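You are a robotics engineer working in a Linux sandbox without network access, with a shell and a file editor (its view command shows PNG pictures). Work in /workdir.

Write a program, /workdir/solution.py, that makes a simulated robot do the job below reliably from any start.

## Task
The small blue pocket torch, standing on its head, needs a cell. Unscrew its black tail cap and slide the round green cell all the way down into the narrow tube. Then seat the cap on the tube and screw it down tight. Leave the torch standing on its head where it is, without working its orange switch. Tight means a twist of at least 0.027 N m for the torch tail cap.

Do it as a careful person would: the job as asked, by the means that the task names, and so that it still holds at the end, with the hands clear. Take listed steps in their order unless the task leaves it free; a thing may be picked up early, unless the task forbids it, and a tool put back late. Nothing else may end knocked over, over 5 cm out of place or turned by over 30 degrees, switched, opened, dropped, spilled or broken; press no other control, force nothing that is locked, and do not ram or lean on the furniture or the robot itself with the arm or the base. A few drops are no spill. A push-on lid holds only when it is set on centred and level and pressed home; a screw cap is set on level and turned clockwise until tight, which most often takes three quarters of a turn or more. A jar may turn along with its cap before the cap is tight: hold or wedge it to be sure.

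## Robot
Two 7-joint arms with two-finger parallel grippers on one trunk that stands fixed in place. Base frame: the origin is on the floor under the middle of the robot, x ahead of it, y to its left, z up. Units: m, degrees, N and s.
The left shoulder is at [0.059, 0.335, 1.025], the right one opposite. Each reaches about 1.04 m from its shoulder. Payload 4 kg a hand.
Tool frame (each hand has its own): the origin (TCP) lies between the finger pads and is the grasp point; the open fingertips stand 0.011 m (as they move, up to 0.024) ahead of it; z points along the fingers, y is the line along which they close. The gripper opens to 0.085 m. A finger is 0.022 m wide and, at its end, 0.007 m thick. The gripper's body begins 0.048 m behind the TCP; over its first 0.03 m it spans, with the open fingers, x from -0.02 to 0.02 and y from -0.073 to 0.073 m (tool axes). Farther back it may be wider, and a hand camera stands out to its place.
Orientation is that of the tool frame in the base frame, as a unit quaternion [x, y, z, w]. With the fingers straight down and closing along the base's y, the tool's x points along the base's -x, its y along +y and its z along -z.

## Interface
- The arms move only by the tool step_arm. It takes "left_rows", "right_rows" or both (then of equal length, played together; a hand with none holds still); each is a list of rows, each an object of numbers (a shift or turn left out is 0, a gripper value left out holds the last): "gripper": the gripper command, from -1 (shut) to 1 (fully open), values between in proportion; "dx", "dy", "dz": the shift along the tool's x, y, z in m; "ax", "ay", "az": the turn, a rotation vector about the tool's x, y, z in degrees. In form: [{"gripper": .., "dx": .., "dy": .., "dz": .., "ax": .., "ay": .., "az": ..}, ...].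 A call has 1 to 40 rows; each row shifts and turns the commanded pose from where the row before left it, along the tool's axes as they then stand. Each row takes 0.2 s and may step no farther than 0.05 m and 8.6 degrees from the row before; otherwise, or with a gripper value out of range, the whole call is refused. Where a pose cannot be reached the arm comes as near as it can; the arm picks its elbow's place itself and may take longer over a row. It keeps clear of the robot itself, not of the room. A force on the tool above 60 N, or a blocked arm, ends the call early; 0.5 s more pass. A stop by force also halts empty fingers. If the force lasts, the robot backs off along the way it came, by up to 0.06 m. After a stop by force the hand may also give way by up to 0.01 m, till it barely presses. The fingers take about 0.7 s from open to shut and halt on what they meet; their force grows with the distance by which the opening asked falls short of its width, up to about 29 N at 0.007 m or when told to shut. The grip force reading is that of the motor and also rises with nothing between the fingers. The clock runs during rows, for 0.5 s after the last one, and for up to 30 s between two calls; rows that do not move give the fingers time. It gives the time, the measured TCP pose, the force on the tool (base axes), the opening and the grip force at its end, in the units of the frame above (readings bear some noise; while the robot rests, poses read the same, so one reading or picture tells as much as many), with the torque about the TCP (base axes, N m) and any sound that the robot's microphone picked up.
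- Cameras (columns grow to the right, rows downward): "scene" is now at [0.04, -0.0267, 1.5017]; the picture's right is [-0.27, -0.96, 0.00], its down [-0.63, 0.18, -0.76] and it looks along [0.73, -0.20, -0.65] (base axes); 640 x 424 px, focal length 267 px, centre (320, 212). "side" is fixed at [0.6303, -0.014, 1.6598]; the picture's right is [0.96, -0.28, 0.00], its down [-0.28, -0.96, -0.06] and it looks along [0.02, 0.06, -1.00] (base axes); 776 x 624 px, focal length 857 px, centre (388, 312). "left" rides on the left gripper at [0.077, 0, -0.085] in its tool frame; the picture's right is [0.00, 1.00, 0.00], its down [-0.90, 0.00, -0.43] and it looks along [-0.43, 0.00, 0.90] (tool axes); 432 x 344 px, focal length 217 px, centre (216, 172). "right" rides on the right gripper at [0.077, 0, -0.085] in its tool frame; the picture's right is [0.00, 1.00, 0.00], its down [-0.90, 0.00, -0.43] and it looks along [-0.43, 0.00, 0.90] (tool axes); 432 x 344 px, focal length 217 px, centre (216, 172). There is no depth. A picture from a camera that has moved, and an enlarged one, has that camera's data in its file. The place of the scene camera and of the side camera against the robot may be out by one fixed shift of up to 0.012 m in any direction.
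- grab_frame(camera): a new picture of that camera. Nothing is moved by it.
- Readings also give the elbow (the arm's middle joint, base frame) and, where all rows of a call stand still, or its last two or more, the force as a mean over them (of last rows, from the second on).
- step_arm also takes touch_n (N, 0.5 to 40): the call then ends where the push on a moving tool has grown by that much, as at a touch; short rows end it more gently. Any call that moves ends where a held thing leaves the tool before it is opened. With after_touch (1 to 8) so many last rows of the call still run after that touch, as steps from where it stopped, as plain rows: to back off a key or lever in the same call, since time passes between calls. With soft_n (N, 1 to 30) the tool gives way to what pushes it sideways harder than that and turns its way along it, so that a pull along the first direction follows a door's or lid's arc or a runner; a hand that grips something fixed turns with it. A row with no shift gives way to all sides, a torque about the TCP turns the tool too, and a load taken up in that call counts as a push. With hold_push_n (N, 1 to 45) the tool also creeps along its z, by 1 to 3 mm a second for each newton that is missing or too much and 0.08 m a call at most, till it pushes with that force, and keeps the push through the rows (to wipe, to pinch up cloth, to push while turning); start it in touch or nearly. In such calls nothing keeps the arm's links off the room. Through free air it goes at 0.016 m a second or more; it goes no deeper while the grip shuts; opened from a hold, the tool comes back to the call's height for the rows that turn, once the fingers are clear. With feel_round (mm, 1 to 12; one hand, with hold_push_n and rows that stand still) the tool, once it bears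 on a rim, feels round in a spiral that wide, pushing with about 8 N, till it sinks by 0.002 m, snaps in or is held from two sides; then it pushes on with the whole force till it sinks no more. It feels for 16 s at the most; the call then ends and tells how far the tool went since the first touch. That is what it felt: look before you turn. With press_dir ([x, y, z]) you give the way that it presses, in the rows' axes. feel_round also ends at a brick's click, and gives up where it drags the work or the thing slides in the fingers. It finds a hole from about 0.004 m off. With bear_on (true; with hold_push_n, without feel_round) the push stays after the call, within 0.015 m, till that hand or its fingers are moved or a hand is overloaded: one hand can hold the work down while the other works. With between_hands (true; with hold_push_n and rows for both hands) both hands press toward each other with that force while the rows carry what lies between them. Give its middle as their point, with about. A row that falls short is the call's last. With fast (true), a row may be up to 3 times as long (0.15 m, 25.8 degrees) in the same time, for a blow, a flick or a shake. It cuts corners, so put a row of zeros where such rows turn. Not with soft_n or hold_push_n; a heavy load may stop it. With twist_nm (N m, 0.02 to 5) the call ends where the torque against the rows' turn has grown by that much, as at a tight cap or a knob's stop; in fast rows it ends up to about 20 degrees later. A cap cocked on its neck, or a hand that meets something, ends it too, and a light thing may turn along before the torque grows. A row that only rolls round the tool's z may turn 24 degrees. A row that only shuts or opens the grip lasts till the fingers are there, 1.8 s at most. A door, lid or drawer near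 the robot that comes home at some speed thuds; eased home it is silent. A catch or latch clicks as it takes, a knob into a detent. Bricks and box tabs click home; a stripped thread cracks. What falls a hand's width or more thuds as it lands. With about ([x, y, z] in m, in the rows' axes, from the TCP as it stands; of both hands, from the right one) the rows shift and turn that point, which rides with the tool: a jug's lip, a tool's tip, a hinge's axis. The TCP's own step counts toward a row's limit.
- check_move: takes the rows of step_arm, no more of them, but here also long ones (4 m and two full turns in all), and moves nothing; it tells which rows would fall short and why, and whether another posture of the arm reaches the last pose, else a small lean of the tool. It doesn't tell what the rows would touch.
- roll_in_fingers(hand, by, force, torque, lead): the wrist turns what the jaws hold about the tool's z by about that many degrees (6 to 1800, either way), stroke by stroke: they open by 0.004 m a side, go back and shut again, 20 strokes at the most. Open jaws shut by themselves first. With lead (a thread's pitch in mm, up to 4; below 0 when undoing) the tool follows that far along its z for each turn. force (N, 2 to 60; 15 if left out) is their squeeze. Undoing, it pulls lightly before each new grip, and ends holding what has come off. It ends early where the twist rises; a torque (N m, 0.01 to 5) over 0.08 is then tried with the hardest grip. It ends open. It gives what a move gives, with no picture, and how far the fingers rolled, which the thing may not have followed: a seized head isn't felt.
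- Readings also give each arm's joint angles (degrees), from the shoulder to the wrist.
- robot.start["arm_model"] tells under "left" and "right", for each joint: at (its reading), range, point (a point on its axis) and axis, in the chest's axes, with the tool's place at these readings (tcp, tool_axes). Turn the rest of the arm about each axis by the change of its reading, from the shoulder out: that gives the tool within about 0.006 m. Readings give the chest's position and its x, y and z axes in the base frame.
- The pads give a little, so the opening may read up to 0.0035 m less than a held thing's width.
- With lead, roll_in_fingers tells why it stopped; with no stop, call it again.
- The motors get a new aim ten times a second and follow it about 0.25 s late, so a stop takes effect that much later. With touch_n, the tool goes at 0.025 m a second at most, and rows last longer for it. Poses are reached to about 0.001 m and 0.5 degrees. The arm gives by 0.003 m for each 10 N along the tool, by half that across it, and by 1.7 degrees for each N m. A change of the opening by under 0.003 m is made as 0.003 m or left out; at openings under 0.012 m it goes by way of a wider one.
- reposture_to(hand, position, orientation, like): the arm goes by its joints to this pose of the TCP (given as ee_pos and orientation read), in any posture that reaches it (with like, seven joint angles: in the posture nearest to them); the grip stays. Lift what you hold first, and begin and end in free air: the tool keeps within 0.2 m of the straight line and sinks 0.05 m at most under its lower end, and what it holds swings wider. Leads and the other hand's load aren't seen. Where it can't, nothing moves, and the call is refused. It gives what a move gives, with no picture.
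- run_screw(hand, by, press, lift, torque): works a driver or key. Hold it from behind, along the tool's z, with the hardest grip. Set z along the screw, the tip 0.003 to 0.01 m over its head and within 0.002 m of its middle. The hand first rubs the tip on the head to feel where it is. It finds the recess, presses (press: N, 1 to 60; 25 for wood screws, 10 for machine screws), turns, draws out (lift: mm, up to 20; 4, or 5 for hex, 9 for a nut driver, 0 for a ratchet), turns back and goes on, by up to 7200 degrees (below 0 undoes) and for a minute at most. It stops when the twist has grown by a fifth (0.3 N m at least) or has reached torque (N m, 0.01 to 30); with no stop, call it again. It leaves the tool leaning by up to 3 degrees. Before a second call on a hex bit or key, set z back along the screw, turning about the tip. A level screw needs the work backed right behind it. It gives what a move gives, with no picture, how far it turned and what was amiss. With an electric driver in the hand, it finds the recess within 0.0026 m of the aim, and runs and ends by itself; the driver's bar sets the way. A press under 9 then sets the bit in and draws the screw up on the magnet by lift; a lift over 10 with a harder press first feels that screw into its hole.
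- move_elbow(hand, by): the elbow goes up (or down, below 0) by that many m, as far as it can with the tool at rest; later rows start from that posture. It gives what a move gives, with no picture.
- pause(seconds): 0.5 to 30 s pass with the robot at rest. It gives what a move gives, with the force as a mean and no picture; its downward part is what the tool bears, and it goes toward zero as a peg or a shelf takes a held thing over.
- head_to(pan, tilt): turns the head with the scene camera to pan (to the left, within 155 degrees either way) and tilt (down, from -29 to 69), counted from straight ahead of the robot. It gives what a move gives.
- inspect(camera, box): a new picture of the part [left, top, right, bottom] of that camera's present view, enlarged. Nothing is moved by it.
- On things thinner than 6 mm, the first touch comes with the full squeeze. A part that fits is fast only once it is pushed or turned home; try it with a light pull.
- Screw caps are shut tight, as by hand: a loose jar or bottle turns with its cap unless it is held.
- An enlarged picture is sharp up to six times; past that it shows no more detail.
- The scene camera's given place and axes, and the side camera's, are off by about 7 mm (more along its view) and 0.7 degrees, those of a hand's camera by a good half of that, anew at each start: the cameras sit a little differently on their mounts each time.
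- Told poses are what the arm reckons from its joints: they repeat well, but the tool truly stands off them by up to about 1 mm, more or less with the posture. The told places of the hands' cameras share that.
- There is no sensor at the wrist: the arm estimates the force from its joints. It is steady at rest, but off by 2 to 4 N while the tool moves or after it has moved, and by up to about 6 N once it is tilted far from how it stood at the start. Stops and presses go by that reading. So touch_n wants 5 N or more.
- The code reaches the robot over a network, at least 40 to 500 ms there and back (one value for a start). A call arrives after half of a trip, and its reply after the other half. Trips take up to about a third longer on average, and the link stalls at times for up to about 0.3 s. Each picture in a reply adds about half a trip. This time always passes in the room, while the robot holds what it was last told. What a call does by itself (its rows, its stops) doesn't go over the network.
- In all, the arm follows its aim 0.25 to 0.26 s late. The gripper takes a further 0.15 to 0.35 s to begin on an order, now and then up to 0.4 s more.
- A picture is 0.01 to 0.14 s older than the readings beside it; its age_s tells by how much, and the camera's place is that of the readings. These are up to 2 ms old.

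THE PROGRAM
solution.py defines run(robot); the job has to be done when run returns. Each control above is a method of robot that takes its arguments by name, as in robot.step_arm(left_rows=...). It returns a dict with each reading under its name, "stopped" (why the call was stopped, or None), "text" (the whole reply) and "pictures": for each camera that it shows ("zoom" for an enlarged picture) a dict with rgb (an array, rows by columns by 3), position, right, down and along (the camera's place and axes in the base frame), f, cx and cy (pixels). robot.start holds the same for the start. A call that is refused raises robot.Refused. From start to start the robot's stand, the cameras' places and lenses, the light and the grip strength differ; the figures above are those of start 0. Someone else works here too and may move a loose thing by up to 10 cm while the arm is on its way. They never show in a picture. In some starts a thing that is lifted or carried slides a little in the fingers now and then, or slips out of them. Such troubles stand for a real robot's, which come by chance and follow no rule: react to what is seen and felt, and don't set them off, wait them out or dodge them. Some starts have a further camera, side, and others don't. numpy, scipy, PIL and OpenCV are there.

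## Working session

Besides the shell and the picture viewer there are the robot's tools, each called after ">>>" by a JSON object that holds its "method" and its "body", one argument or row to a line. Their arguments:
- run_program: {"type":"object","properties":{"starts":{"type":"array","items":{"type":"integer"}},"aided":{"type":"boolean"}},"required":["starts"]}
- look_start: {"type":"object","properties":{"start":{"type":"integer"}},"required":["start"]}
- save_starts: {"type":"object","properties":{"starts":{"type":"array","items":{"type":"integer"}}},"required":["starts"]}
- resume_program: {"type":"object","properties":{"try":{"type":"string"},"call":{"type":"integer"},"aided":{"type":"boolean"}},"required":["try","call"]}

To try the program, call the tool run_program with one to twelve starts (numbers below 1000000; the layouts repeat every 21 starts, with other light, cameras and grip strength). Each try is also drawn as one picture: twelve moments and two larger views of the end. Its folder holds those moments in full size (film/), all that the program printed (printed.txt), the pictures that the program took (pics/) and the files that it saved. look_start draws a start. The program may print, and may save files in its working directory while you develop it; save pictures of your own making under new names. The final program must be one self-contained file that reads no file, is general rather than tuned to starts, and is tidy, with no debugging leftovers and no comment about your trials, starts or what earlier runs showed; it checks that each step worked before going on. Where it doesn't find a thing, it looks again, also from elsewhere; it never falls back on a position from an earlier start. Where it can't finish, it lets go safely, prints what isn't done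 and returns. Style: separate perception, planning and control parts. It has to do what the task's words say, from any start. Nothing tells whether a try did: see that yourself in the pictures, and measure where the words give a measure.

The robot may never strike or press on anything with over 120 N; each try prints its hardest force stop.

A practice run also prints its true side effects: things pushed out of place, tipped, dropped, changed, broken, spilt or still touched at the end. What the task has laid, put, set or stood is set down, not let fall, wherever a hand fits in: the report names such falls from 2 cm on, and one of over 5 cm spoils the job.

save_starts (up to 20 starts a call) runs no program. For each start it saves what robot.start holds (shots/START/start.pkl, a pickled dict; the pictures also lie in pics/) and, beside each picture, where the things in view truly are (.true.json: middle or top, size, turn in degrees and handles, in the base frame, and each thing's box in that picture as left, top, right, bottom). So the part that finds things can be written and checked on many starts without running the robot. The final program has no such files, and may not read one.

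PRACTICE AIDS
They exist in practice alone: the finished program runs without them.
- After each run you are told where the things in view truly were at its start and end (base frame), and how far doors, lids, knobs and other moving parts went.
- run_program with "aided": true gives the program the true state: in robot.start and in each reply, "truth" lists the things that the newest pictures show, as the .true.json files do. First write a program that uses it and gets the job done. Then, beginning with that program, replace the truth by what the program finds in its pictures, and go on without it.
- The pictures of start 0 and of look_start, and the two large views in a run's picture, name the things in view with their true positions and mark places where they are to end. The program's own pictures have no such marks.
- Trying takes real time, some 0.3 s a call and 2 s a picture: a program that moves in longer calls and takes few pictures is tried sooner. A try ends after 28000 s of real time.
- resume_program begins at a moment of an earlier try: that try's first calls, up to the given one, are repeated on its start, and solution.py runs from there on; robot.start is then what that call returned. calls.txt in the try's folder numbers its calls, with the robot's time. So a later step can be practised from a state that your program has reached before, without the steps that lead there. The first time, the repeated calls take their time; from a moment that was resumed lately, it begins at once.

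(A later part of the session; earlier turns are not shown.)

>>> {"method": "run_program", "body": {
  "starts": [74,75,76,77,78,79,80,81,82,83,84,85]
}}

```text
start 74: the program ran to its end; ended at 228 s after 172 calls; force stops 0; side effects: none; picture: runs/045_start74/film.png
truly, at the start (base frame, m): pocket torch middle [0.73, 0.05, 0.798], turned -90.0 degrees; rechargeable cell middle [0.71, -0.1, 0.767], turned 90.0 degrees; pocket torch tube top [0.73, 0.05, 0.79], turned -90.0 degrees; torch tail cap middle [0.73, 0.05, 0.844], turned -90.0 degrees; pocket torch switch middle [0.715, 0.05, 0.802], slid to -0.0 (shut 0.0, open 0.006)
truly, at the end (base frame, m): pocket torch middle [0.729, 0.051, 0.798], turned -98.0 degrees; rechargeable cell middle [0.73, 0.051, 0.815], turned 155.0 degrees; pocket torch tube top [0.729, 0.051, 0.79], turned -98.0 degrees; torch tail cap middle [0.729, 0.051, 0.844], turned -86.0 degrees; pocket torch switch middle [0.714, 0.053, 0.802], slid to -0.0 (shut 0.0, open 0.006); stylus middle [0.87, -0.351, 0.764], turned 75.0 degrees; torch reflector middle [0.961, -0.207, 0.777], turned -58.0 degrees; cell tester sliding contact middle [0.94, 0.445, 0.79], slid to 0.0 (shut 0.0, open 0.012); treble knob middle [0.899, 0.102, 0.771], turned to 50.0 degrees (shut -135.0, open 135.0); cell tester middle [0.96, 0.405, 0.776], turned -90.0 degrees; bass knob middle [0.904, 0.083, 0.771], turned to -0.0 degrees (shut -135.0, open 135.0); black lamp wire middle [0.989, -0.187, 0.782]; sponge middle [0.72, 0.65, 0.776]; red clip jaw middle [0.98, -0.129, 0.767], turned to -0.0 degrees (shut 0.0, open 14.0); yellow lamp wire middle [0.995, -0.197, 0.779]; red lamp wire middle [0.998, -0.2, 0.781]
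truly, parts that move: pocket torch switch slides from 0 (shut) to 6 (open) mm: -0 at the start, -0 to -0 on the way, -0 at the end; volume knob turns from 0 (shut) to 270 (open) degrees: 70 at the start, 70 to 70 on the way, 70 at the end; bass knob turns from -135 (shut) to 135 (open) degrees: -0 at the start, -0 to -0 on the way, -0 at the end; treble knob turns from -135 (shut) to 135 (open) degrees: 50 at the start, 50 to 50 on the way, 50 at the end; red clip jaw turns from 0 (shut) to 14 (open) degrees: -0 at the start, -0 to -0 on the way, -0 at the end; small black clip jaw turns from 0 (shut) to 14 (open) degrees: -0 at the start, -0 to -0 on the way, -0 at the end; cell tester sliding contact slides from 0 (shut) to 12 (open) mm: 0 at the start, 0 to 0 on the way, 0 at the end
The cell is in and the cap is tight.

start 75: the program ran to its end; ended at 179 s after 173 calls; force stops 0; side effects: none; picture: runs/045_start75/film.png
truly, at the start (base frame, m): pocket torch middle [0.73, 0.1, 0.798], turned -90.0 degrees; rechargeable cell middle [0.71, -0.05, 0.767], turned 90.0 degrees; pocket torch tube top [0.73, 0.1, 0.79], turned -90.0 degrees; torch tail cap middle [0.73, 0.1, 0.844], turned -90.0 degrees; pocket torch switch middle [0.715, 0.1, 0.802], slid to -0.0 (shut 0.0, open 0.006)
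truly, at the end (base frame, m): pocket torch middle [0.73, 0.099, 0.798], turned -89.0 degrees; rechargeable cell middle [0.73, 0.1, 0.815], turned 170.0 degrees; pocket torch tube top [0.73, 0.099, 0.79], turned -89.0 degrees; torch tail cap middle [0.73, 0.099, 0.844], turned -76.0 degrees; pocket torch switch middle [0.715, 0.099, 0.802], slid to -0.0 (shut 0.0, open 0.006); stylus middle [0.87, -0.301, 0.764], turned 75.0 degrees; torch reflector middle [0.961, -0.157, 0.777], turned -58.0 degrees; treble knob middle [0.899, 0.152, 0.771], turned to 50.0 degrees (shut -135.0, open 135.0); cell tester middle [0.96, 0.455, 0.776], turned -90.0 degrees; bass knob middle [0.904, 0.133, 0.771], turned to -0.0 degrees (shut -135.0, open 135.0); black lamp wire middle [0.989, -0.137, 0.782]; sponge middle [0.72, 0.7, 0.776]; red clip jaw middle [0.98, -0.079, 0.767], turned to -0.0 degrees (shut 0.0, open 14.0); yellow lamp wire middle [0.995, -0.147, 0.779]; volume knob middle [0.908, 0.114, 0.771], turned to 70.0 degrees (shut 0.0, open 270.0); red clip middle [0.979, -0.079, 0.764], turned 164.0 degrees
truly, parts that move: pocket torch switch slides from 0 (shut) to 6 (open) mm: -0 at the start, -0 to -0 on the way, -0 at the end; volume knob turns from 0 (shut) to 270 (open) degrees: 70 at the start, 70 to 70 on the way, 70 at the end; bass knob turns from -135 (shut) to 135 (open) degrees: -0 at the start, -0 to -0 on the way, -0 at the end; treble knob turns from -135 (shut) to 135 (open) degrees: 50 at the start, 50 to 50 on the way, 50 at the end; red clip jaw turns from 0 (shut) to 14 (open) degrees: -0 at the start, -0 to -0 on the way, -0 at the end; small black clip jaw turns from 0 (shut) to 14 (open) degrees: -0 at the start, -0 to -0 on the way, -0 at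 the end
The cell is in and the cap is tight.

start 76: the program ran to its end; ended at 223 s after 166 calls; force stops 0; side effects: none; picture: runs/045_start76/film.png
truly, at the start (base frame, m): pocket torch middle [0.68, 0.1, 0.798], turned -90.0 degrees; rechargeable cell middle [0.66, -0.05, 0.767], turned 90.0 degrees; pocket torch tube top [0.68, 0.1, 0.79], turned -90.0 degrees; torch tail cap middle [0.68, 0.1, 0.844], turned -90.0 degrees
truly, at the end (base frame, m): pocket torch middle [0.68, 0.1, 0.798], turned -89.0 degrees; rechargeable cell middle [0.679, 0.099, 0.815], turned -161.0 degrees; pocket torch tube top [0.68, 0.1, 0.79], turned -89.0 degrees; torch tail cap middle [0.68, 0.1, 0.844], turned -76.0 degrees; pocket torch switch middle [0.665, 0.099, 0.802], slid to -0.0 (shut 0.0, open 0.006); stylus middle [0.82, -0.301, 0.764], turned 75.0 degrees; torch reflector middle [0.911, -0.157, 0.777], turned -58.0 degrees; treble knob middle [0.849, 0.152, 0.771], turned to 50.0 degrees (shut -135.0, open 135.0); cell tester middle [0.91, 0.455, 0.776], turned -90.0 degrees; bass knob middle [0.854, 0.133, 0.771], turned to -0.0 degrees (shut -135.0, open 135.0); black lamp wire middle [0.939, -0.137, 0.782]; sponge middle [0.67, 0.7, 0.776]; red clip jaw middle [0.93, -0.079, 0.767], turned to -0.0 degrees (shut 0.0, open 14.0); yellow lamp wire middle [0.945, -0.147, 0.779]; red lamp wire middle [0.948, -0.15, 0.781]; volume knob middle [0.858, 0.114, 0.771], turned to 70.0 degrees (shut 0.0, open 270.0)
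truly, parts that move: pocket torch switch slides from 0 (shut) to 6 (open) mm: -0 at the start, -0 to -0 on the way, -0 at the end; bass knob turns from -135 (shut) to 135 (open) degrees: -0 at the start, -0 to -0 on the way, -0 at the end; treble knob turns from -135 (shut) to 135 (open) degrees: 50 at the start, 50 to 50 on the way, 50 at the end; volume knob turns from 0 (shut) to 270 (open) degrees: 70 at the start, 70 to 70 on the way, 70 at the end; red clip jaw turns from 0 (shut) to 14 (open) degrees: -0 at the start, -0 to -0 on the way, -0 at the end; small black clip jaw turns from 0 (shut) to 14 (open) degrees: -0 at the start, -0 to -0 on the way, -0 at the end
The cell is in and the cap is tight.

start 77: the program ran to its end; ended at 225 s after 170 calls; force stops 0; side effects: none; picture: runs/045_start77/film.png
truly, at the start (base frame, m): pocket torch middle [0.73, 0.05, 0.798], turned -90.0 degrees; rechargeable cell middle [0.71, -0.1, 0.767], turned 90.0 degrees; pocket torch tube top [0.73, 0.05, 0.79], turned -90.0 degrees; torch tail cap middle [0.73, 0.05, 0.844], turned -90.0 degrees; pocket torch switch middle [0.715, 0.05, 0.802], slid to -0.0 (shut 0.0, open 0.006)
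truly, at the end (base frame, m): pocket torch middle [0.73, 0.05, 0.798], turned -89.0 degrees; rechargeable cell middle [0.73, 0.05, 0.815], turned -163.0 degrees; pocket torch tube top [0.73, 0.05, 0.79], turned -89.0 degrees; torch tail cap middle [0.73, 0.05, 0.844], turned -75.0 degrees; pocket torch switch middle [0.715, 0.05, 0.802], slid to -0.0 (shut 0.0, open 0.006); stylus middle [0.87, -0.351, 0.764], turned 75.0 degrees; torch reflector middle [0.961, -0.207, 0.777], turned -58.0 degrees; cell tester sliding contact middle [0.94, 0.445, 0.79], slid to 0.0 (shut 0.0, open 0.012); treble knob middle [0.899, 0.102, 0.771], turned to 50.0 degrees (shut -135.0, open 135.0); cell tester middle [0.96, 0.405, 0.776], turned -90.0 degrees; bass knob middle [0.904, 0.083, 0.771], turned to -0.0 degrees (shut -135.0, open 135.0); black lamp wire middle [0.989, -0.187, 0.782]; sponge middle [0.72, 0.65, 0.776]; red clip jaw middle [0.98, -0.129, 0.767], turned to -0.0 degrees (shut 0.0, open 14.0); yellow lamp wire middle [0.995, -0.197, 0.779]; red clip middle [0.979, -0.129, 0.764], turned 164.0 degrees
truly, parts that move: pocket torch switch slides from 0 (shut) to 6 (open) mm: -0 at the start, -0 to -0 on the way, -0 at the end; bass knob turns from -135 (shut) to 135 (open) degrees: -0 at the start, -0 to -0 on the way, -0 at the end; treble knob turns from -135 (shut) to 135 (open) degrees: 50 at the start, 50 to 50 on the way, 50 at the end; volume knob turns from 0 (shut) to 270 (open) degrees: 70 at the start, 70 to 70 on the way, 70 at the end; red clip jaw turns from 0 (shut) to 14 (open) degrees: -0 at the start, -0 to -0 on the way, -0 at the end; small black clip jaw turns from 0 (shut) to 14 (open) degrees: -0 at the start, -0 to -0 on the way, -0 at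 the end; cell tester sliding contact slides from 0 (shut) to 12 (open) mm: 0 at the start, 0 to 0 on the way, 0 at the end
The cell is in and the cap is tight.

start 78: the program ran to its end; ended at 202 s after 198 calls; force stops 0; side effects: none; picture: runs/045_start78/film.png
truly, at the start (base frame, m): pocket torch middle [0.73, 0.05, 0.798], turned -90.0 degrees; rechargeable cell middle [0.71, -0.1, 0.767], turned 90.0 degrees; pocket torch tube top [0.73, 0.05, 0.79], turned -90.0 degrees; torch tail cap middle [0.73, 0.05, 0.844], turned -90.0 degrees; pocket torch switch middle [0.715, 0.05, 0.802], slid to -0.0 (shut 0.0, open 0.006)
truly, at the end (base frame, m): pocket torch middle [0.729, 0.052, 0.798], turned -100.0 degrees; rechargeable cell middle [0.729, 0.052, 0.815], turned 159.0 degrees; pocket torch tube top [0.729, 0.052, 0.79], turned -100.0 degrees; torch tail cap middle [0.729, 0.052, 0.844], turned -85.0 degrees; pocket torch switch middle [0.714, 0.055, 0.802], slid to -0.0 (shut 0.0, open 0.006); stylus middle [0.87, -0.351, 0.764], turned 75.0 degrees; torch reflector middle [0.961, -0.207, 0.777], turned -58.0 degrees; cell tester sliding contact middle [0.94, 0.445, 0.79], slid to 0.0 (shut 0.0, open 0.012); treble knob middle [0.899, 0.102, 0.771], turned to 50.0 degrees (shut -135.0, open 135.0); cell tester middle [0.96, 0.405, 0.776], turned -90.0 degrees; bass knob middle [0.904, 0.083, 0.771], turned to -0.0 degrees (shut -135.0, open 135.0); black lamp wire middle [0.989, -0.187, 0.782]; sponge middle [0.72, 0.65, 0.776]; red clip jaw middle [0.98, -0.129, 0.767], turned to -0.0 degrees (shut 0.0, open 14.0); yellow lamp wire middle [0.995, -0.197, 0.779]; red clip middle [0.979, -0.129, 0.764], turned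 164.0 degrees
truly, parts that move: pocket torch switch slides from 0 (shut) to 6 (open) mm: -0 at the start, -0 to -0 on the way, -0 at the end; bass knob turns from -135 (shut) to 135 (open) degrees: -0 at the start, -0 to -0 on the way, -0 at the end; volume knob turns from 0 (shut) to 270 (open) degrees: 70 at the start, 70 to 70 on the way, 70 at the end; treble knob turns from -135 (shut) to 135 (open) degrees: 50 at the start, 50 to 50 on the way, 50 at the end; red clip jaw turns from 0 (shut) to 14 (open) degrees: -0 at the start, -0 to -0 on the way, -0 at the end; cell tester sliding contact slides from 0 (shut) to 12 (open) mm: 0 at the start, 0 to 0 on the way, 0 at the end; small black clip jaw turns from 0 (shut) to 14 (open) degrees: -0 at the start, -0 to -0 on the way, -0 at the end
Setback: the cell wasn't where it had been.
Setback: the cell slipped out of the fingers.
The cell is in and the cap is tight.

start 79: the program ran to its end; ended at 193 s after 173 calls; force stops 0; side effects: none; picture: runs/045_start79/film.png
truly, at the start (base frame, m): pocket torch middle [0.73, 0.05, 0.798], turned -90.0 degrees; rechargeable cell middle [0.71, -0.1, 0.767], turned 90.0 degrees; pocket torch tube top [0.73, 0.05, 0.79], turned -90.0 degrees; torch tail cap middle [0.73, 0.05, 0.844], turned -90.0 degrees; pocket torch switch middle [0.715, 0.05, 0.802], slid to -0.0 (shut 0.0, open 0.006)
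truly, at the end (base frame, m): pocket torch middle [0.729, 0.051, 0.798], turned -104.0 degrees; rechargeable cell middle [0.729, 0.051, 0.815], turned 164.0 degrees; pocket torch tube top [0.729, 0.051, 0.79], turned -104.0 degrees; torch tail cap middle [0.729, 0.051, 0.844], turned -91.0 degrees; pocket torch switch middle [0.714, 0.055, 0.802], slid to -0.0 (shut 0.0, open 0.006); stylus middle [0.87, -0.351, 0.764], turned 75.0 degrees; torch reflector middle [0.961, -0.207, 0.777], turned -58.0 degrees; cell tester sliding contact middle [0.94, 0.445, 0.79], slid to 0.0 (shut 0.0, open 0.012); treble knob middle [0.899, 0.102, 0.771], turned to 50.0 degrees (shut -135.0, open 135.0); cell tester middle [0.96, 0.405, 0.776], turned -90.0 degrees; bass knob middle [0.904, 0.083, 0.771], turned to -0.0 degrees (shut -135.0, open 135.0); black lamp wire middle [0.989, -0.187, 0.782]; sponge middle [0.72, 0.65, 0.776]; red clip jaw middle [0.98, -0.129, 0.767], turned to -0.0 degrees (shut 0.0, open 14.0); yellow lamp wire middle [0.995, -0.197, 0.779]; red clip middle [0.979, -0.129, 0.764], turned 164.0 degrees
truly, parts that move: pocket torch switch slides from 0 (shut) to 6 (open) mm: -0 at the start, -0 to -0 on the way, -0 at the end; volume knob turns from 0 (shut) to 270 (open) degrees: 70 at the start, 70 to 70 on the way, 70 at the end; bass knob turns from -135 (shut) to 135 (open) degrees: -0 at the start, -0 to -0 on the way, -0 at the end; treble knob turns from -135 (shut) to 135 (open) degrees: 50 at the start, 50 to 50 on the way, 50 at the end; red clip jaw turns from 0 (shut) to 14 (open) degrees: -0 at the start, -0 to -0 on the way, -0 at the end; cell tester sliding contact slides from 0 (shut) to 12 (open) mm: 0 at the start, 0 to 0 on the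 way, 0 at the end; small black clip jaw turns from 0 (shut) to 14 (open) degrees: -0 at the start, -0 to -0 on the way, -0 at the end
The cell is in and the cap is tight.

start 80: the program ran to its end; ended at 220 s after 166 calls; force stops 0; side effects: none; picture: runs/045_start80/film.png
truly, at the start (base frame, m): pocket torch middle [0.73, 0.05, 0.798], turned -90.0 degrees; rechargeable cell middle [0.71, -0.1, 0.767], turned 90.0 degrees; pocket torch tube top [0.73, 0.05, 0.79], turned -90.0 degrees; torch tail cap middle [0.73, 0.05, 0.844], turned -90.0 degrees
truly, at the end (base frame, m): pocket torch middle [0.73, 0.051, 0.798], turned -94.0 degrees; rechargeable cell middle [0.729, 0.051, 0.815], turned 159.0 degrees; pocket torch tube top [0.73, 0.051, 0.79], turned -94.0 degrees; torch tail cap middle [0.73, 0.051, 0.844], turned -79.0 degrees; pocket torch switch middle [0.714, 0.052, 0.802], slid to -0.0 (shut 0.0, open 0.006); stylus middle [0.87, -0.351, 0.764], turned 75.0 degrees; torch reflector middle [0.961, -0.207, 0.777], turned -58.0 degrees; cell tester sliding contact middle [0.94, 0.445, 0.79], slid to 0.0 (shut 0.0, open 0.012); treble knob middle [0.899, 0.102, 0.771], turned to 50.0 degrees (shut -135.0, open 135.0); cell tester middle [0.96, 0.405, 0.776], turned -90.0 degrees; bass knob middle [0.904, 0.083, 0.771], turned to -0.0 degrees (shut -135.0, open 135.0); black lamp wire middle [0.989, -0.187, 0.782]; sponge middle [0.72, 0.65, 0.776]; red clip jaw middle [0.98, -0.129, 0.767], turned to -0.0 degrees (shut 0.0, open 14.0); yellow lamp wire middle [0.995, -0.197, 0.779]; red clip middle [0.979, -0.129, 0.764], turned 164.0 degrees
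truly, parts that move: pocket torch switch slides from 0 (shut) to 6 (open) mm: -0 at the start, -0 to -0 on the way, -0 at the end; bass knob turns from -135 (shut) to 135 (open) degrees: -0 at the start, -0 to -0 on the way, -0 at the end; volume knob turns from 0 (shut) to 270 (open) degrees: 70 at the start, 70 to 70 on the way, 70 at the end; treble knob turns from -135 (shut) to 135 (open) degrees: 50 at the start, 50 to 50 on the way, 50 at the end; red clip jaw turns from 0 (shut) to 14 (open) degrees: -0 at the start, -0 to -0 on the way, -0 at the end; small black clip jaw turns from 0 (shut) to 14 (open) degrees: -0 at the start, -0 to -0 on the way, -0 at the end; cell tester sliding contact slides from 0 (shut) to 12 (open) mm: 0 at the start, 0 to 0 on the way, 0 at the end
The cell is in and the cap is tight.

start 81: the program ran to its end; ended at 236 s after 185 calls; force stops 0; side effects: none; picture: runs/045_start81/film.png
truly, at the start (base frame, m): pocket torch middle [0.73, 0.05, 0.798], turned -90.0 degrees; rechargeable cell middle [0.71, -0.1, 0.767], turned 90.0 degrees; pocket torch tube top [0.73, 0.05, 0.79], turned -90.0 degrees; torch tail cap middle [0.73, 0.05, 0.844], turned -90.0 degrees; pocket torch switch middle [0.715, 0.05, 0.802], slid to -0.0 (shut 0.0, open 0.006)
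truly, at the end (base frame, m): pocket torch middle [0.73, 0.05, 0.798], turned -89.0 degrees; rechargeable cell middle [0.73, 0.05, 0.815], turned 173.0 degrees; pocket torch tube top [0.73, 0.05, 0.79], turned -89.0 degrees; torch tail cap middle [0.73, 0.05, 0.844], turned -75.0 degrees; pocket torch switch middle [0.715, 0.049, 0.802], slid to -0.0 (shut 0.0, open 0.006); stylus middle [0.87, -0.351, 0.764], turned 75.0 degrees; torch reflector middle [0.961, -0.207, 0.777], turned -58.0 degrees; cell tester sliding contact middle [0.94, 0.445, 0.79], slid to 0.0 (shut 0.0, open 0.012); treble knob middle [0.899, 0.102, 0.771], turned to 50.0 degrees (shut -135.0, open 135.0); cell tester middle [0.96, 0.405, 0.776], turned -90.0 degrees; bass knob middle [0.904, 0.083, 0.771], turned to -0.0 degrees (shut -135.0, open 135.0); black lamp wire middle [0.989, -0.187, 0.782]; sponge middle [0.72, 0.65, 0.776]; red clip jaw middle [0.98, -0.129, 0.767], turned to -0.0 degrees (shut 0.0, open 14.0); yellow lamp wire middle [0.995, -0.197, 0.779]; volume knob middle [0.908, 0.064, 0.771], turned to 70.0 degrees (shut 0.0, open 270.0)
truly, parts that move: pocket torch switch slides from 0 (shut) to 6 (open) mm: -0 at the start, -0 to -0 on the way, -0 at the end; volume knob turns from 0 (shut) to 270 (open) degrees: 70 at the start, 70 to 70 on the way, 70 at the end; bass knob turns from -135 (shut) to 135 (open) degrees: -0 at the start, -0 to -0 on the way, -0 at the end; treble knob turns from -135 (shut) to 135 (open) degrees: 50 at the start, 50 to 50 on the way, 50 at the end; red clip jaw turns from 0 (shut) to 14 (open) degrees: -0 at the start, -0 to -0 on the way, -0 at the end; cell tester sliding contact slides from 0 (shut) to 12 (open) mm: 0 at the start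, 0 to 0 on the way, 0 at the end; small black clip jaw turns from 0 (shut) to 14 (open) degrees: -0 at the start, -0 to -0 on the way, -0 at the end
The cell is in and the cap is tight.

start 82: the program ran to its end; ended at 226 s after 172 calls; force stops 0; side effects: none; picture: runs/045_start82/film.png
truly, at the start (base frame, m): pocket torch middle [0.73, 0.05, 0.798], turned -90.0 degrees; rechargeable cell middle [0.71, -0.1, 0.767], turned 90.0 degrees; pocket torch tube top [0.73, 0.05, 0.79], turned -90.0 degrees; torch tail cap middle [0.73, 0.05, 0.844], turned -90.0 degrees; pocket torch switch middle [0.715, 0.05, 0.802], slid to -0.0 (shut 0.0, open 0.006)
truly, at the end (base frame, m): pocket torch middle [0.73, 0.052, 0.798], turned -97.0 degrees; rechargeable cell middle [0.729, 0.052, 0.815], turned 154.0 degrees; pocket torch tube top [0.73, 0.052, 0.79], turned -97.0 degrees; torch tail cap middle [0.73, 0.052, 0.844], turned -84.0 degrees; pocket torch switch middle [0.715, 0.053, 0.802], slid to -0.0 (shut 0.0, open 0.006); stylus middle [0.87, -0.35, 0.764], turned 75.0 degrees; torch reflector middle [0.961, -0.207, 0.777], turned -58.0 degrees; cell tester sliding contact middle [0.94, 0.445, 0.79], slid to 0.0 (shut 0.0, open 0.012); treble knob middle [0.899, 0.102, 0.771], turned to 50.0 degrees (shut -135.0, open 135.0); cell tester middle [0.96, 0.405, 0.776], turned -90.0 degrees; bass knob middle [0.904, 0.083, 0.771], turned to -0.0 degrees (shut -135.0, open 135.0); black lamp wire middle [0.989, -0.187, 0.782]; sponge middle [0.72, 0.65, 0.776]; red clip jaw middle [0.98, -0.128, 0.767], turned to -0.0 degrees (shut 0.0, open 14.0); yellow lamp wire middle [0.995, -0.197, 0.779]; red lamp wire middle [0.998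, -0.2, 0.781]
truly, parts that move: pocket torch switch slides from 0 (shut) to 6 (open) mm: -0 at the start, -0 to -0 on the way, -0 at the end; bass knob turns from -135 (shut) to 135 (open) degrees: -0 at the start, -0 to -0 on the way, -0 at the end; volume knob turns from 0 (shut) to 270 (open) degrees: 70 at the start, 70 to 70 on the way, 70 at the end; treble knob turns from -135 (shut) to 135 (open) degrees: 50 at the start, 50 to 50 on the way, 50 at the end; red clip jaw turns from 0 (shut) to 14 (open) degrees: -0 at the start, -0 to -0 on the way, -0 at the end; small black clip jaw turns from 0 (shut) to 14 (open) degrees: -0 at the start, -0 to -0 on the way, -0 at the end; cell tester sliding contact slides from 0 (shut) to 12 (open) mm: 0 at the start, 0 to 0 on the way, 0 at the end
The cell is in and the cap is tight.

start 83: the program ran to its end; ended at 203 s after 169 calls; force stops 0; side effects: none; picture: runs/045_start83/film.png
truly, at the start (base frame, m): pocket torch middle [0.73, 0.05, 0.798], turned -90.0 degrees; rechargeable cell middle [0.71, -0.1, 0.767], turned 90.0 degrees; pocket torch tube top [0.73, 0.05, 0.79], turned -90.0 degrees; torch tail cap middle [0.73, 0.05, 0.844], turned -90.0 degrees
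truly, at the end (base frame, m): pocket torch middle [0.73, 0.05, 0.798], turned -88.0 degrees; rechargeable cell middle [0.731, 0.05, 0.815], turned 142.0 degrees; pocket torch tube top [0.73, 0.05, 0.79], turned -88.0 degrees; torch tail cap middle [0.73, 0.05, 0.844], turned -76.0 degrees; pocket torch switch middle [0.715, 0.049, 0.802], slid to -0.0 (shut 0.0, open 0.006); stylus middle [0.87, -0.351, 0.764], turned 75.0 degrees; torch reflector middle [0.961, -0.207, 0.777], turned -58.0 degrees; cell tester sliding contact middle [0.94, 0.445, 0.79], slid to 0.0 (shut 0.0, open 0.012); treble knob middle [0.899, 0.102, 0.771], turned to 50.0 degrees (shut -135.0, open 135.0); cell tester middle [0.96, 0.405, 0.776], turned -90.0 degrees; bass knob middle [0.904, 0.083, 0.771], turned to -0.0 degrees (shut -135.0, open 135.0); black lamp wire middle [0.989, -0.187, 0.782]; sponge middle [0.72, 0.65, 0.776]; red clip jaw middle [0.98, -0.129, 0.767], turned to -0.0 degrees (shut 0.0, open 14.0); yellow lamp wire middle [0.995, -0.197, 0.779]; red lamp wire middle [0.998, -0.2, 0.781]
truly, parts that move: pocket torch switch slides from 0 (shut) to 6 (open) mm: -0 at the start, -0 to -0 on the way, -0 at the end; volume knob turns from 0 (shut) to 270 (open) degrees: 70 at the start, 70 to 70 on the way, 70 at the end; bass knob turns from -135 (shut) to 135 (open) degrees: -0 at the start, -0 to -0 on the way, -0 at the end; treble knob turns from -135 (shut) to 135 (open) degrees: 50 at the start, 50 to 50 on the way, 50 at the end; red clip jaw turns from 0 (shut) to 14 (open) degrees: -0 at the start, -0 to -0 on the way, -0 at the end; small black clip jaw turns from 0 (shut) to 14 (open) degrees: -0 at the start, -0 to -0 on the way, -0 at the end; cell tester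 sliding contact slides from 0 (shut) to 12 (open) mm: 0 at the start, 0 to 0 on the way, 0 at the end
The cell is in and the cap is tight.

start 84: the program ran to its end; ended at 245 s after 171 calls; force stops 0; side effects: none; picture: runs/045_start84/film.png
truly, at the start (base frame, m): pocket torch middle [0.73, 0.1, 0.798], turned -90.0 degrees; rechargeable cell middle [0.71, -0.05, 0.767], turned 90.0 degrees; pocket torch tube top [0.73, 0.1, 0.79], turned -90.0 degrees; torch tail cap middle [0.73, 0.1, 0.844], turned -90.0 degrees
truly, at the end (base frame, m): pocket torch middle [0.729, 0.099, 0.798], turned -89.0 degrees; rechargeable cell middle [0.729, 0.099, 0.815], turned -170.0 degrees; pocket torch tube top [0.729, 0.099, 0.79], turned -89.0 degrees; torch tail cap middle [0.729, 0.099, 0.844], turned -74.0 degrees; pocket torch switch middle [0.714, 0.099, 0.802], slid to -0.0 (shut 0.0, open 0.006); stylus middle [0.87, -0.301, 0.764], turned 75.0 degrees; cell tester sliding contact middle [0.94, 0.495, 0.79], slid to 0.0 (shut 0.0, open 0.012); torch reflector middle [0.961, -0.157, 0.777], turned -58.0 degrees; treble knob middle [0.899, 0.152, 0.771], turned to 50.0 degrees (shut -135.0, open 135.0); cell tester middle [0.96, 0.455, 0.776], turned -90.0 degrees; bass knob middle [0.904, 0.133, 0.771], turned to -0.0 degrees (shut -135.0, open 135.0); black lamp wire middle [0.989, -0.137, 0.782]; sponge middle [0.72, 0.7, 0.776]; red clip jaw middle [0.98, -0.079, 0.767], turned to -0.0 degrees (shut 0.0, open 14.0); yellow lamp wire middle [0.995, -0.147, 0.779]; volume knob middle [0.908, 0.114, 0.771], turned to 70.0 degrees (shut 0.0, open 270.0)
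truly, parts that move: pocket torch switch slides from 0 (shut) to 6 (open) mm: -0 at the start, -0 to -0 on the way, -0 at the end; bass knob turns from -135 (shut) to 135 (open) degrees: -0 at the start, -0 to -0 on the way, -0 at the end; volume knob turns from 0 (shut) to 270 (open) degrees: 70 at the start, 70 to 70 on the way, 70 at the end; treble knob turns from -135 (shut) to 135 (open) degrees: 50 at the start, 50 to 50 on the way, 50 at the end; red clip jaw turns from 0 (shut) to 14 (open) degrees: -0 at the start, -0 to -0 on the way, -0 at the end; cell tester sliding contact slides from 0 (shut) to 12 (open) mm: 0 at the start, 0 to 0 on the way, 0 at the end; small black clip jaw turns from 0 (shut) to 14 (open) degrees: -0 at the start, -0 to -0 on the way, -0 at the end
The cell is in and the cap is tight.

start 85: the program ran to its end; ended at 182 s after 172 calls; force stops 0; side effects: none; picture: runs/045_start85/film.png
truly, at the start (base frame, m): pocket torch middle [0.68, 0.1, 0.798], turned -90.0 degrees; rechargeable cell middle [0.66, -0.05, 0.767], turned 90.0 degrees; pocket torch tube top [0.68, 0.1, 0.79], turned -90.0 degrees; torch tail cap middle [0.68, 0.1, 0.844], turned -90.0 degrees; pocket torch switch middle [0.665, 0.1, 0.802], slid to -0.0 (shut 0.0, open 0.006)
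truly, at the end (base frame, m): pocket torch middle [0.68, 0.1, 0.798], turned -88.0 degrees; rechargeable cell middle [0.681, 0.1, 0.815], turned -166.0 degrees; pocket torch tube top [0.68, 0.1, 0.79], turned -88.0 degrees; torch tail cap middle [0.68, 0.1, 0.844], turned -75.0 degrees; pocket torch switch middle [0.665, 0.1, 0.802], slid to -0.0 (shut 0.0, open 0.006); stylus middle [0.82, -0.301, 0.764], turned 75.0 degrees; torch reflector middle [0.911, -0.157, 0.777], turned -58.0 degrees; cell tester sliding contact middle [0.89, 0.495, 0.79], slid to 0.0 (shut 0.0, open 0.012); treble knob middle [0.849, 0.152, 0.771], turned to 50.0 degrees (shut -135.0, open 135.0); cell tester middle [0.91, 0.455, 0.776], turned -90.0 degrees; bass knob middle [0.854, 0.133, 0.771], turned to -0.0 degrees (shut -135.0, open 135.0); black lamp wire middle [0.939, -0.137, 0.782]; sponge middle [0.67, 0.7, 0.776]; red clip jaw middle [0.93, -0.079, 0.767], turned to -0.0 degrees (shut 0.0, open 14.0); yellow lamp wire middle [0.945, -0.147, 0.779]; red clip middle [0.929, -0.079, 0.764], turned 164.0 degrees
truly, parts that move: pocket torch switch slides from 0 (shut) to 6 (open) mm: -0 at the start, -0 to -0 on the way, -0 at the end; volume knob turns from 0 (shut) to 270 (open) degrees: 70 at the start, 70 to 70 on the way, 70 at the end; bass knob turns from -135 (shut) to 135 (open) degrees: -0 at the start, -0 to -0 on the way, -0 at the end; treble knob turns from -135 (shut) to 135 (open) degrees: 50 at the start, 50 to 50 on the way, 50 at the end; red clip jaw turns from 0 (shut) to 14 (open) degrees: -0 at the start, -0 to -0 on the way, -0 at the end; cell tester sliding contact slides from 0 (shut) to 12 (open) mm: 0 at the start, 0 to 0 on the way, 0 at the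 end; small black clip jaw turns from 0 (shut) to 14 (open) degrees: -0 at the start, -0 to -0 on the way, -0 at the end
The cell is in and the cap is tight.
```

```bash
cd /workdir && cmp solution.py dev/candidate_045.py && echo same && wc -l solution.py && python -m py_compile solution.py && echo compiled && grep -nE "open\(|truth|imwrite|\.save\(|pickle|TODO|debug|start [0-9]|trial|earlier run" solution.py; ls runs | tail -15
```

```text
same
1627 solution.py
compiled
1021:    def open(self, opening):
1029:            self.open(min(approach_opening(width), FULL_OPENING))
1201:        self.left.open(0.06)
1283:        arm.open(opening)
1424:                self.left.open(0.034)
1440:            arm.open(0.034)
1461:        arm.open(0.04)
1501:            arm.open(0.034)
1503:        arm.open(0.04)
1536:        arm.open(0.028)
1577:        arm.open(min(max(arm.opening, arm.reading("width") + 0.012, 0.035), FULL_OPENING))
044_start70
044_start71
044_start72
045_start74
045_start75
045_start76
045_start77
045_start78
045_start79
045_start80
045_start81
045_start82
045_start83
045_start84
045_start85
```

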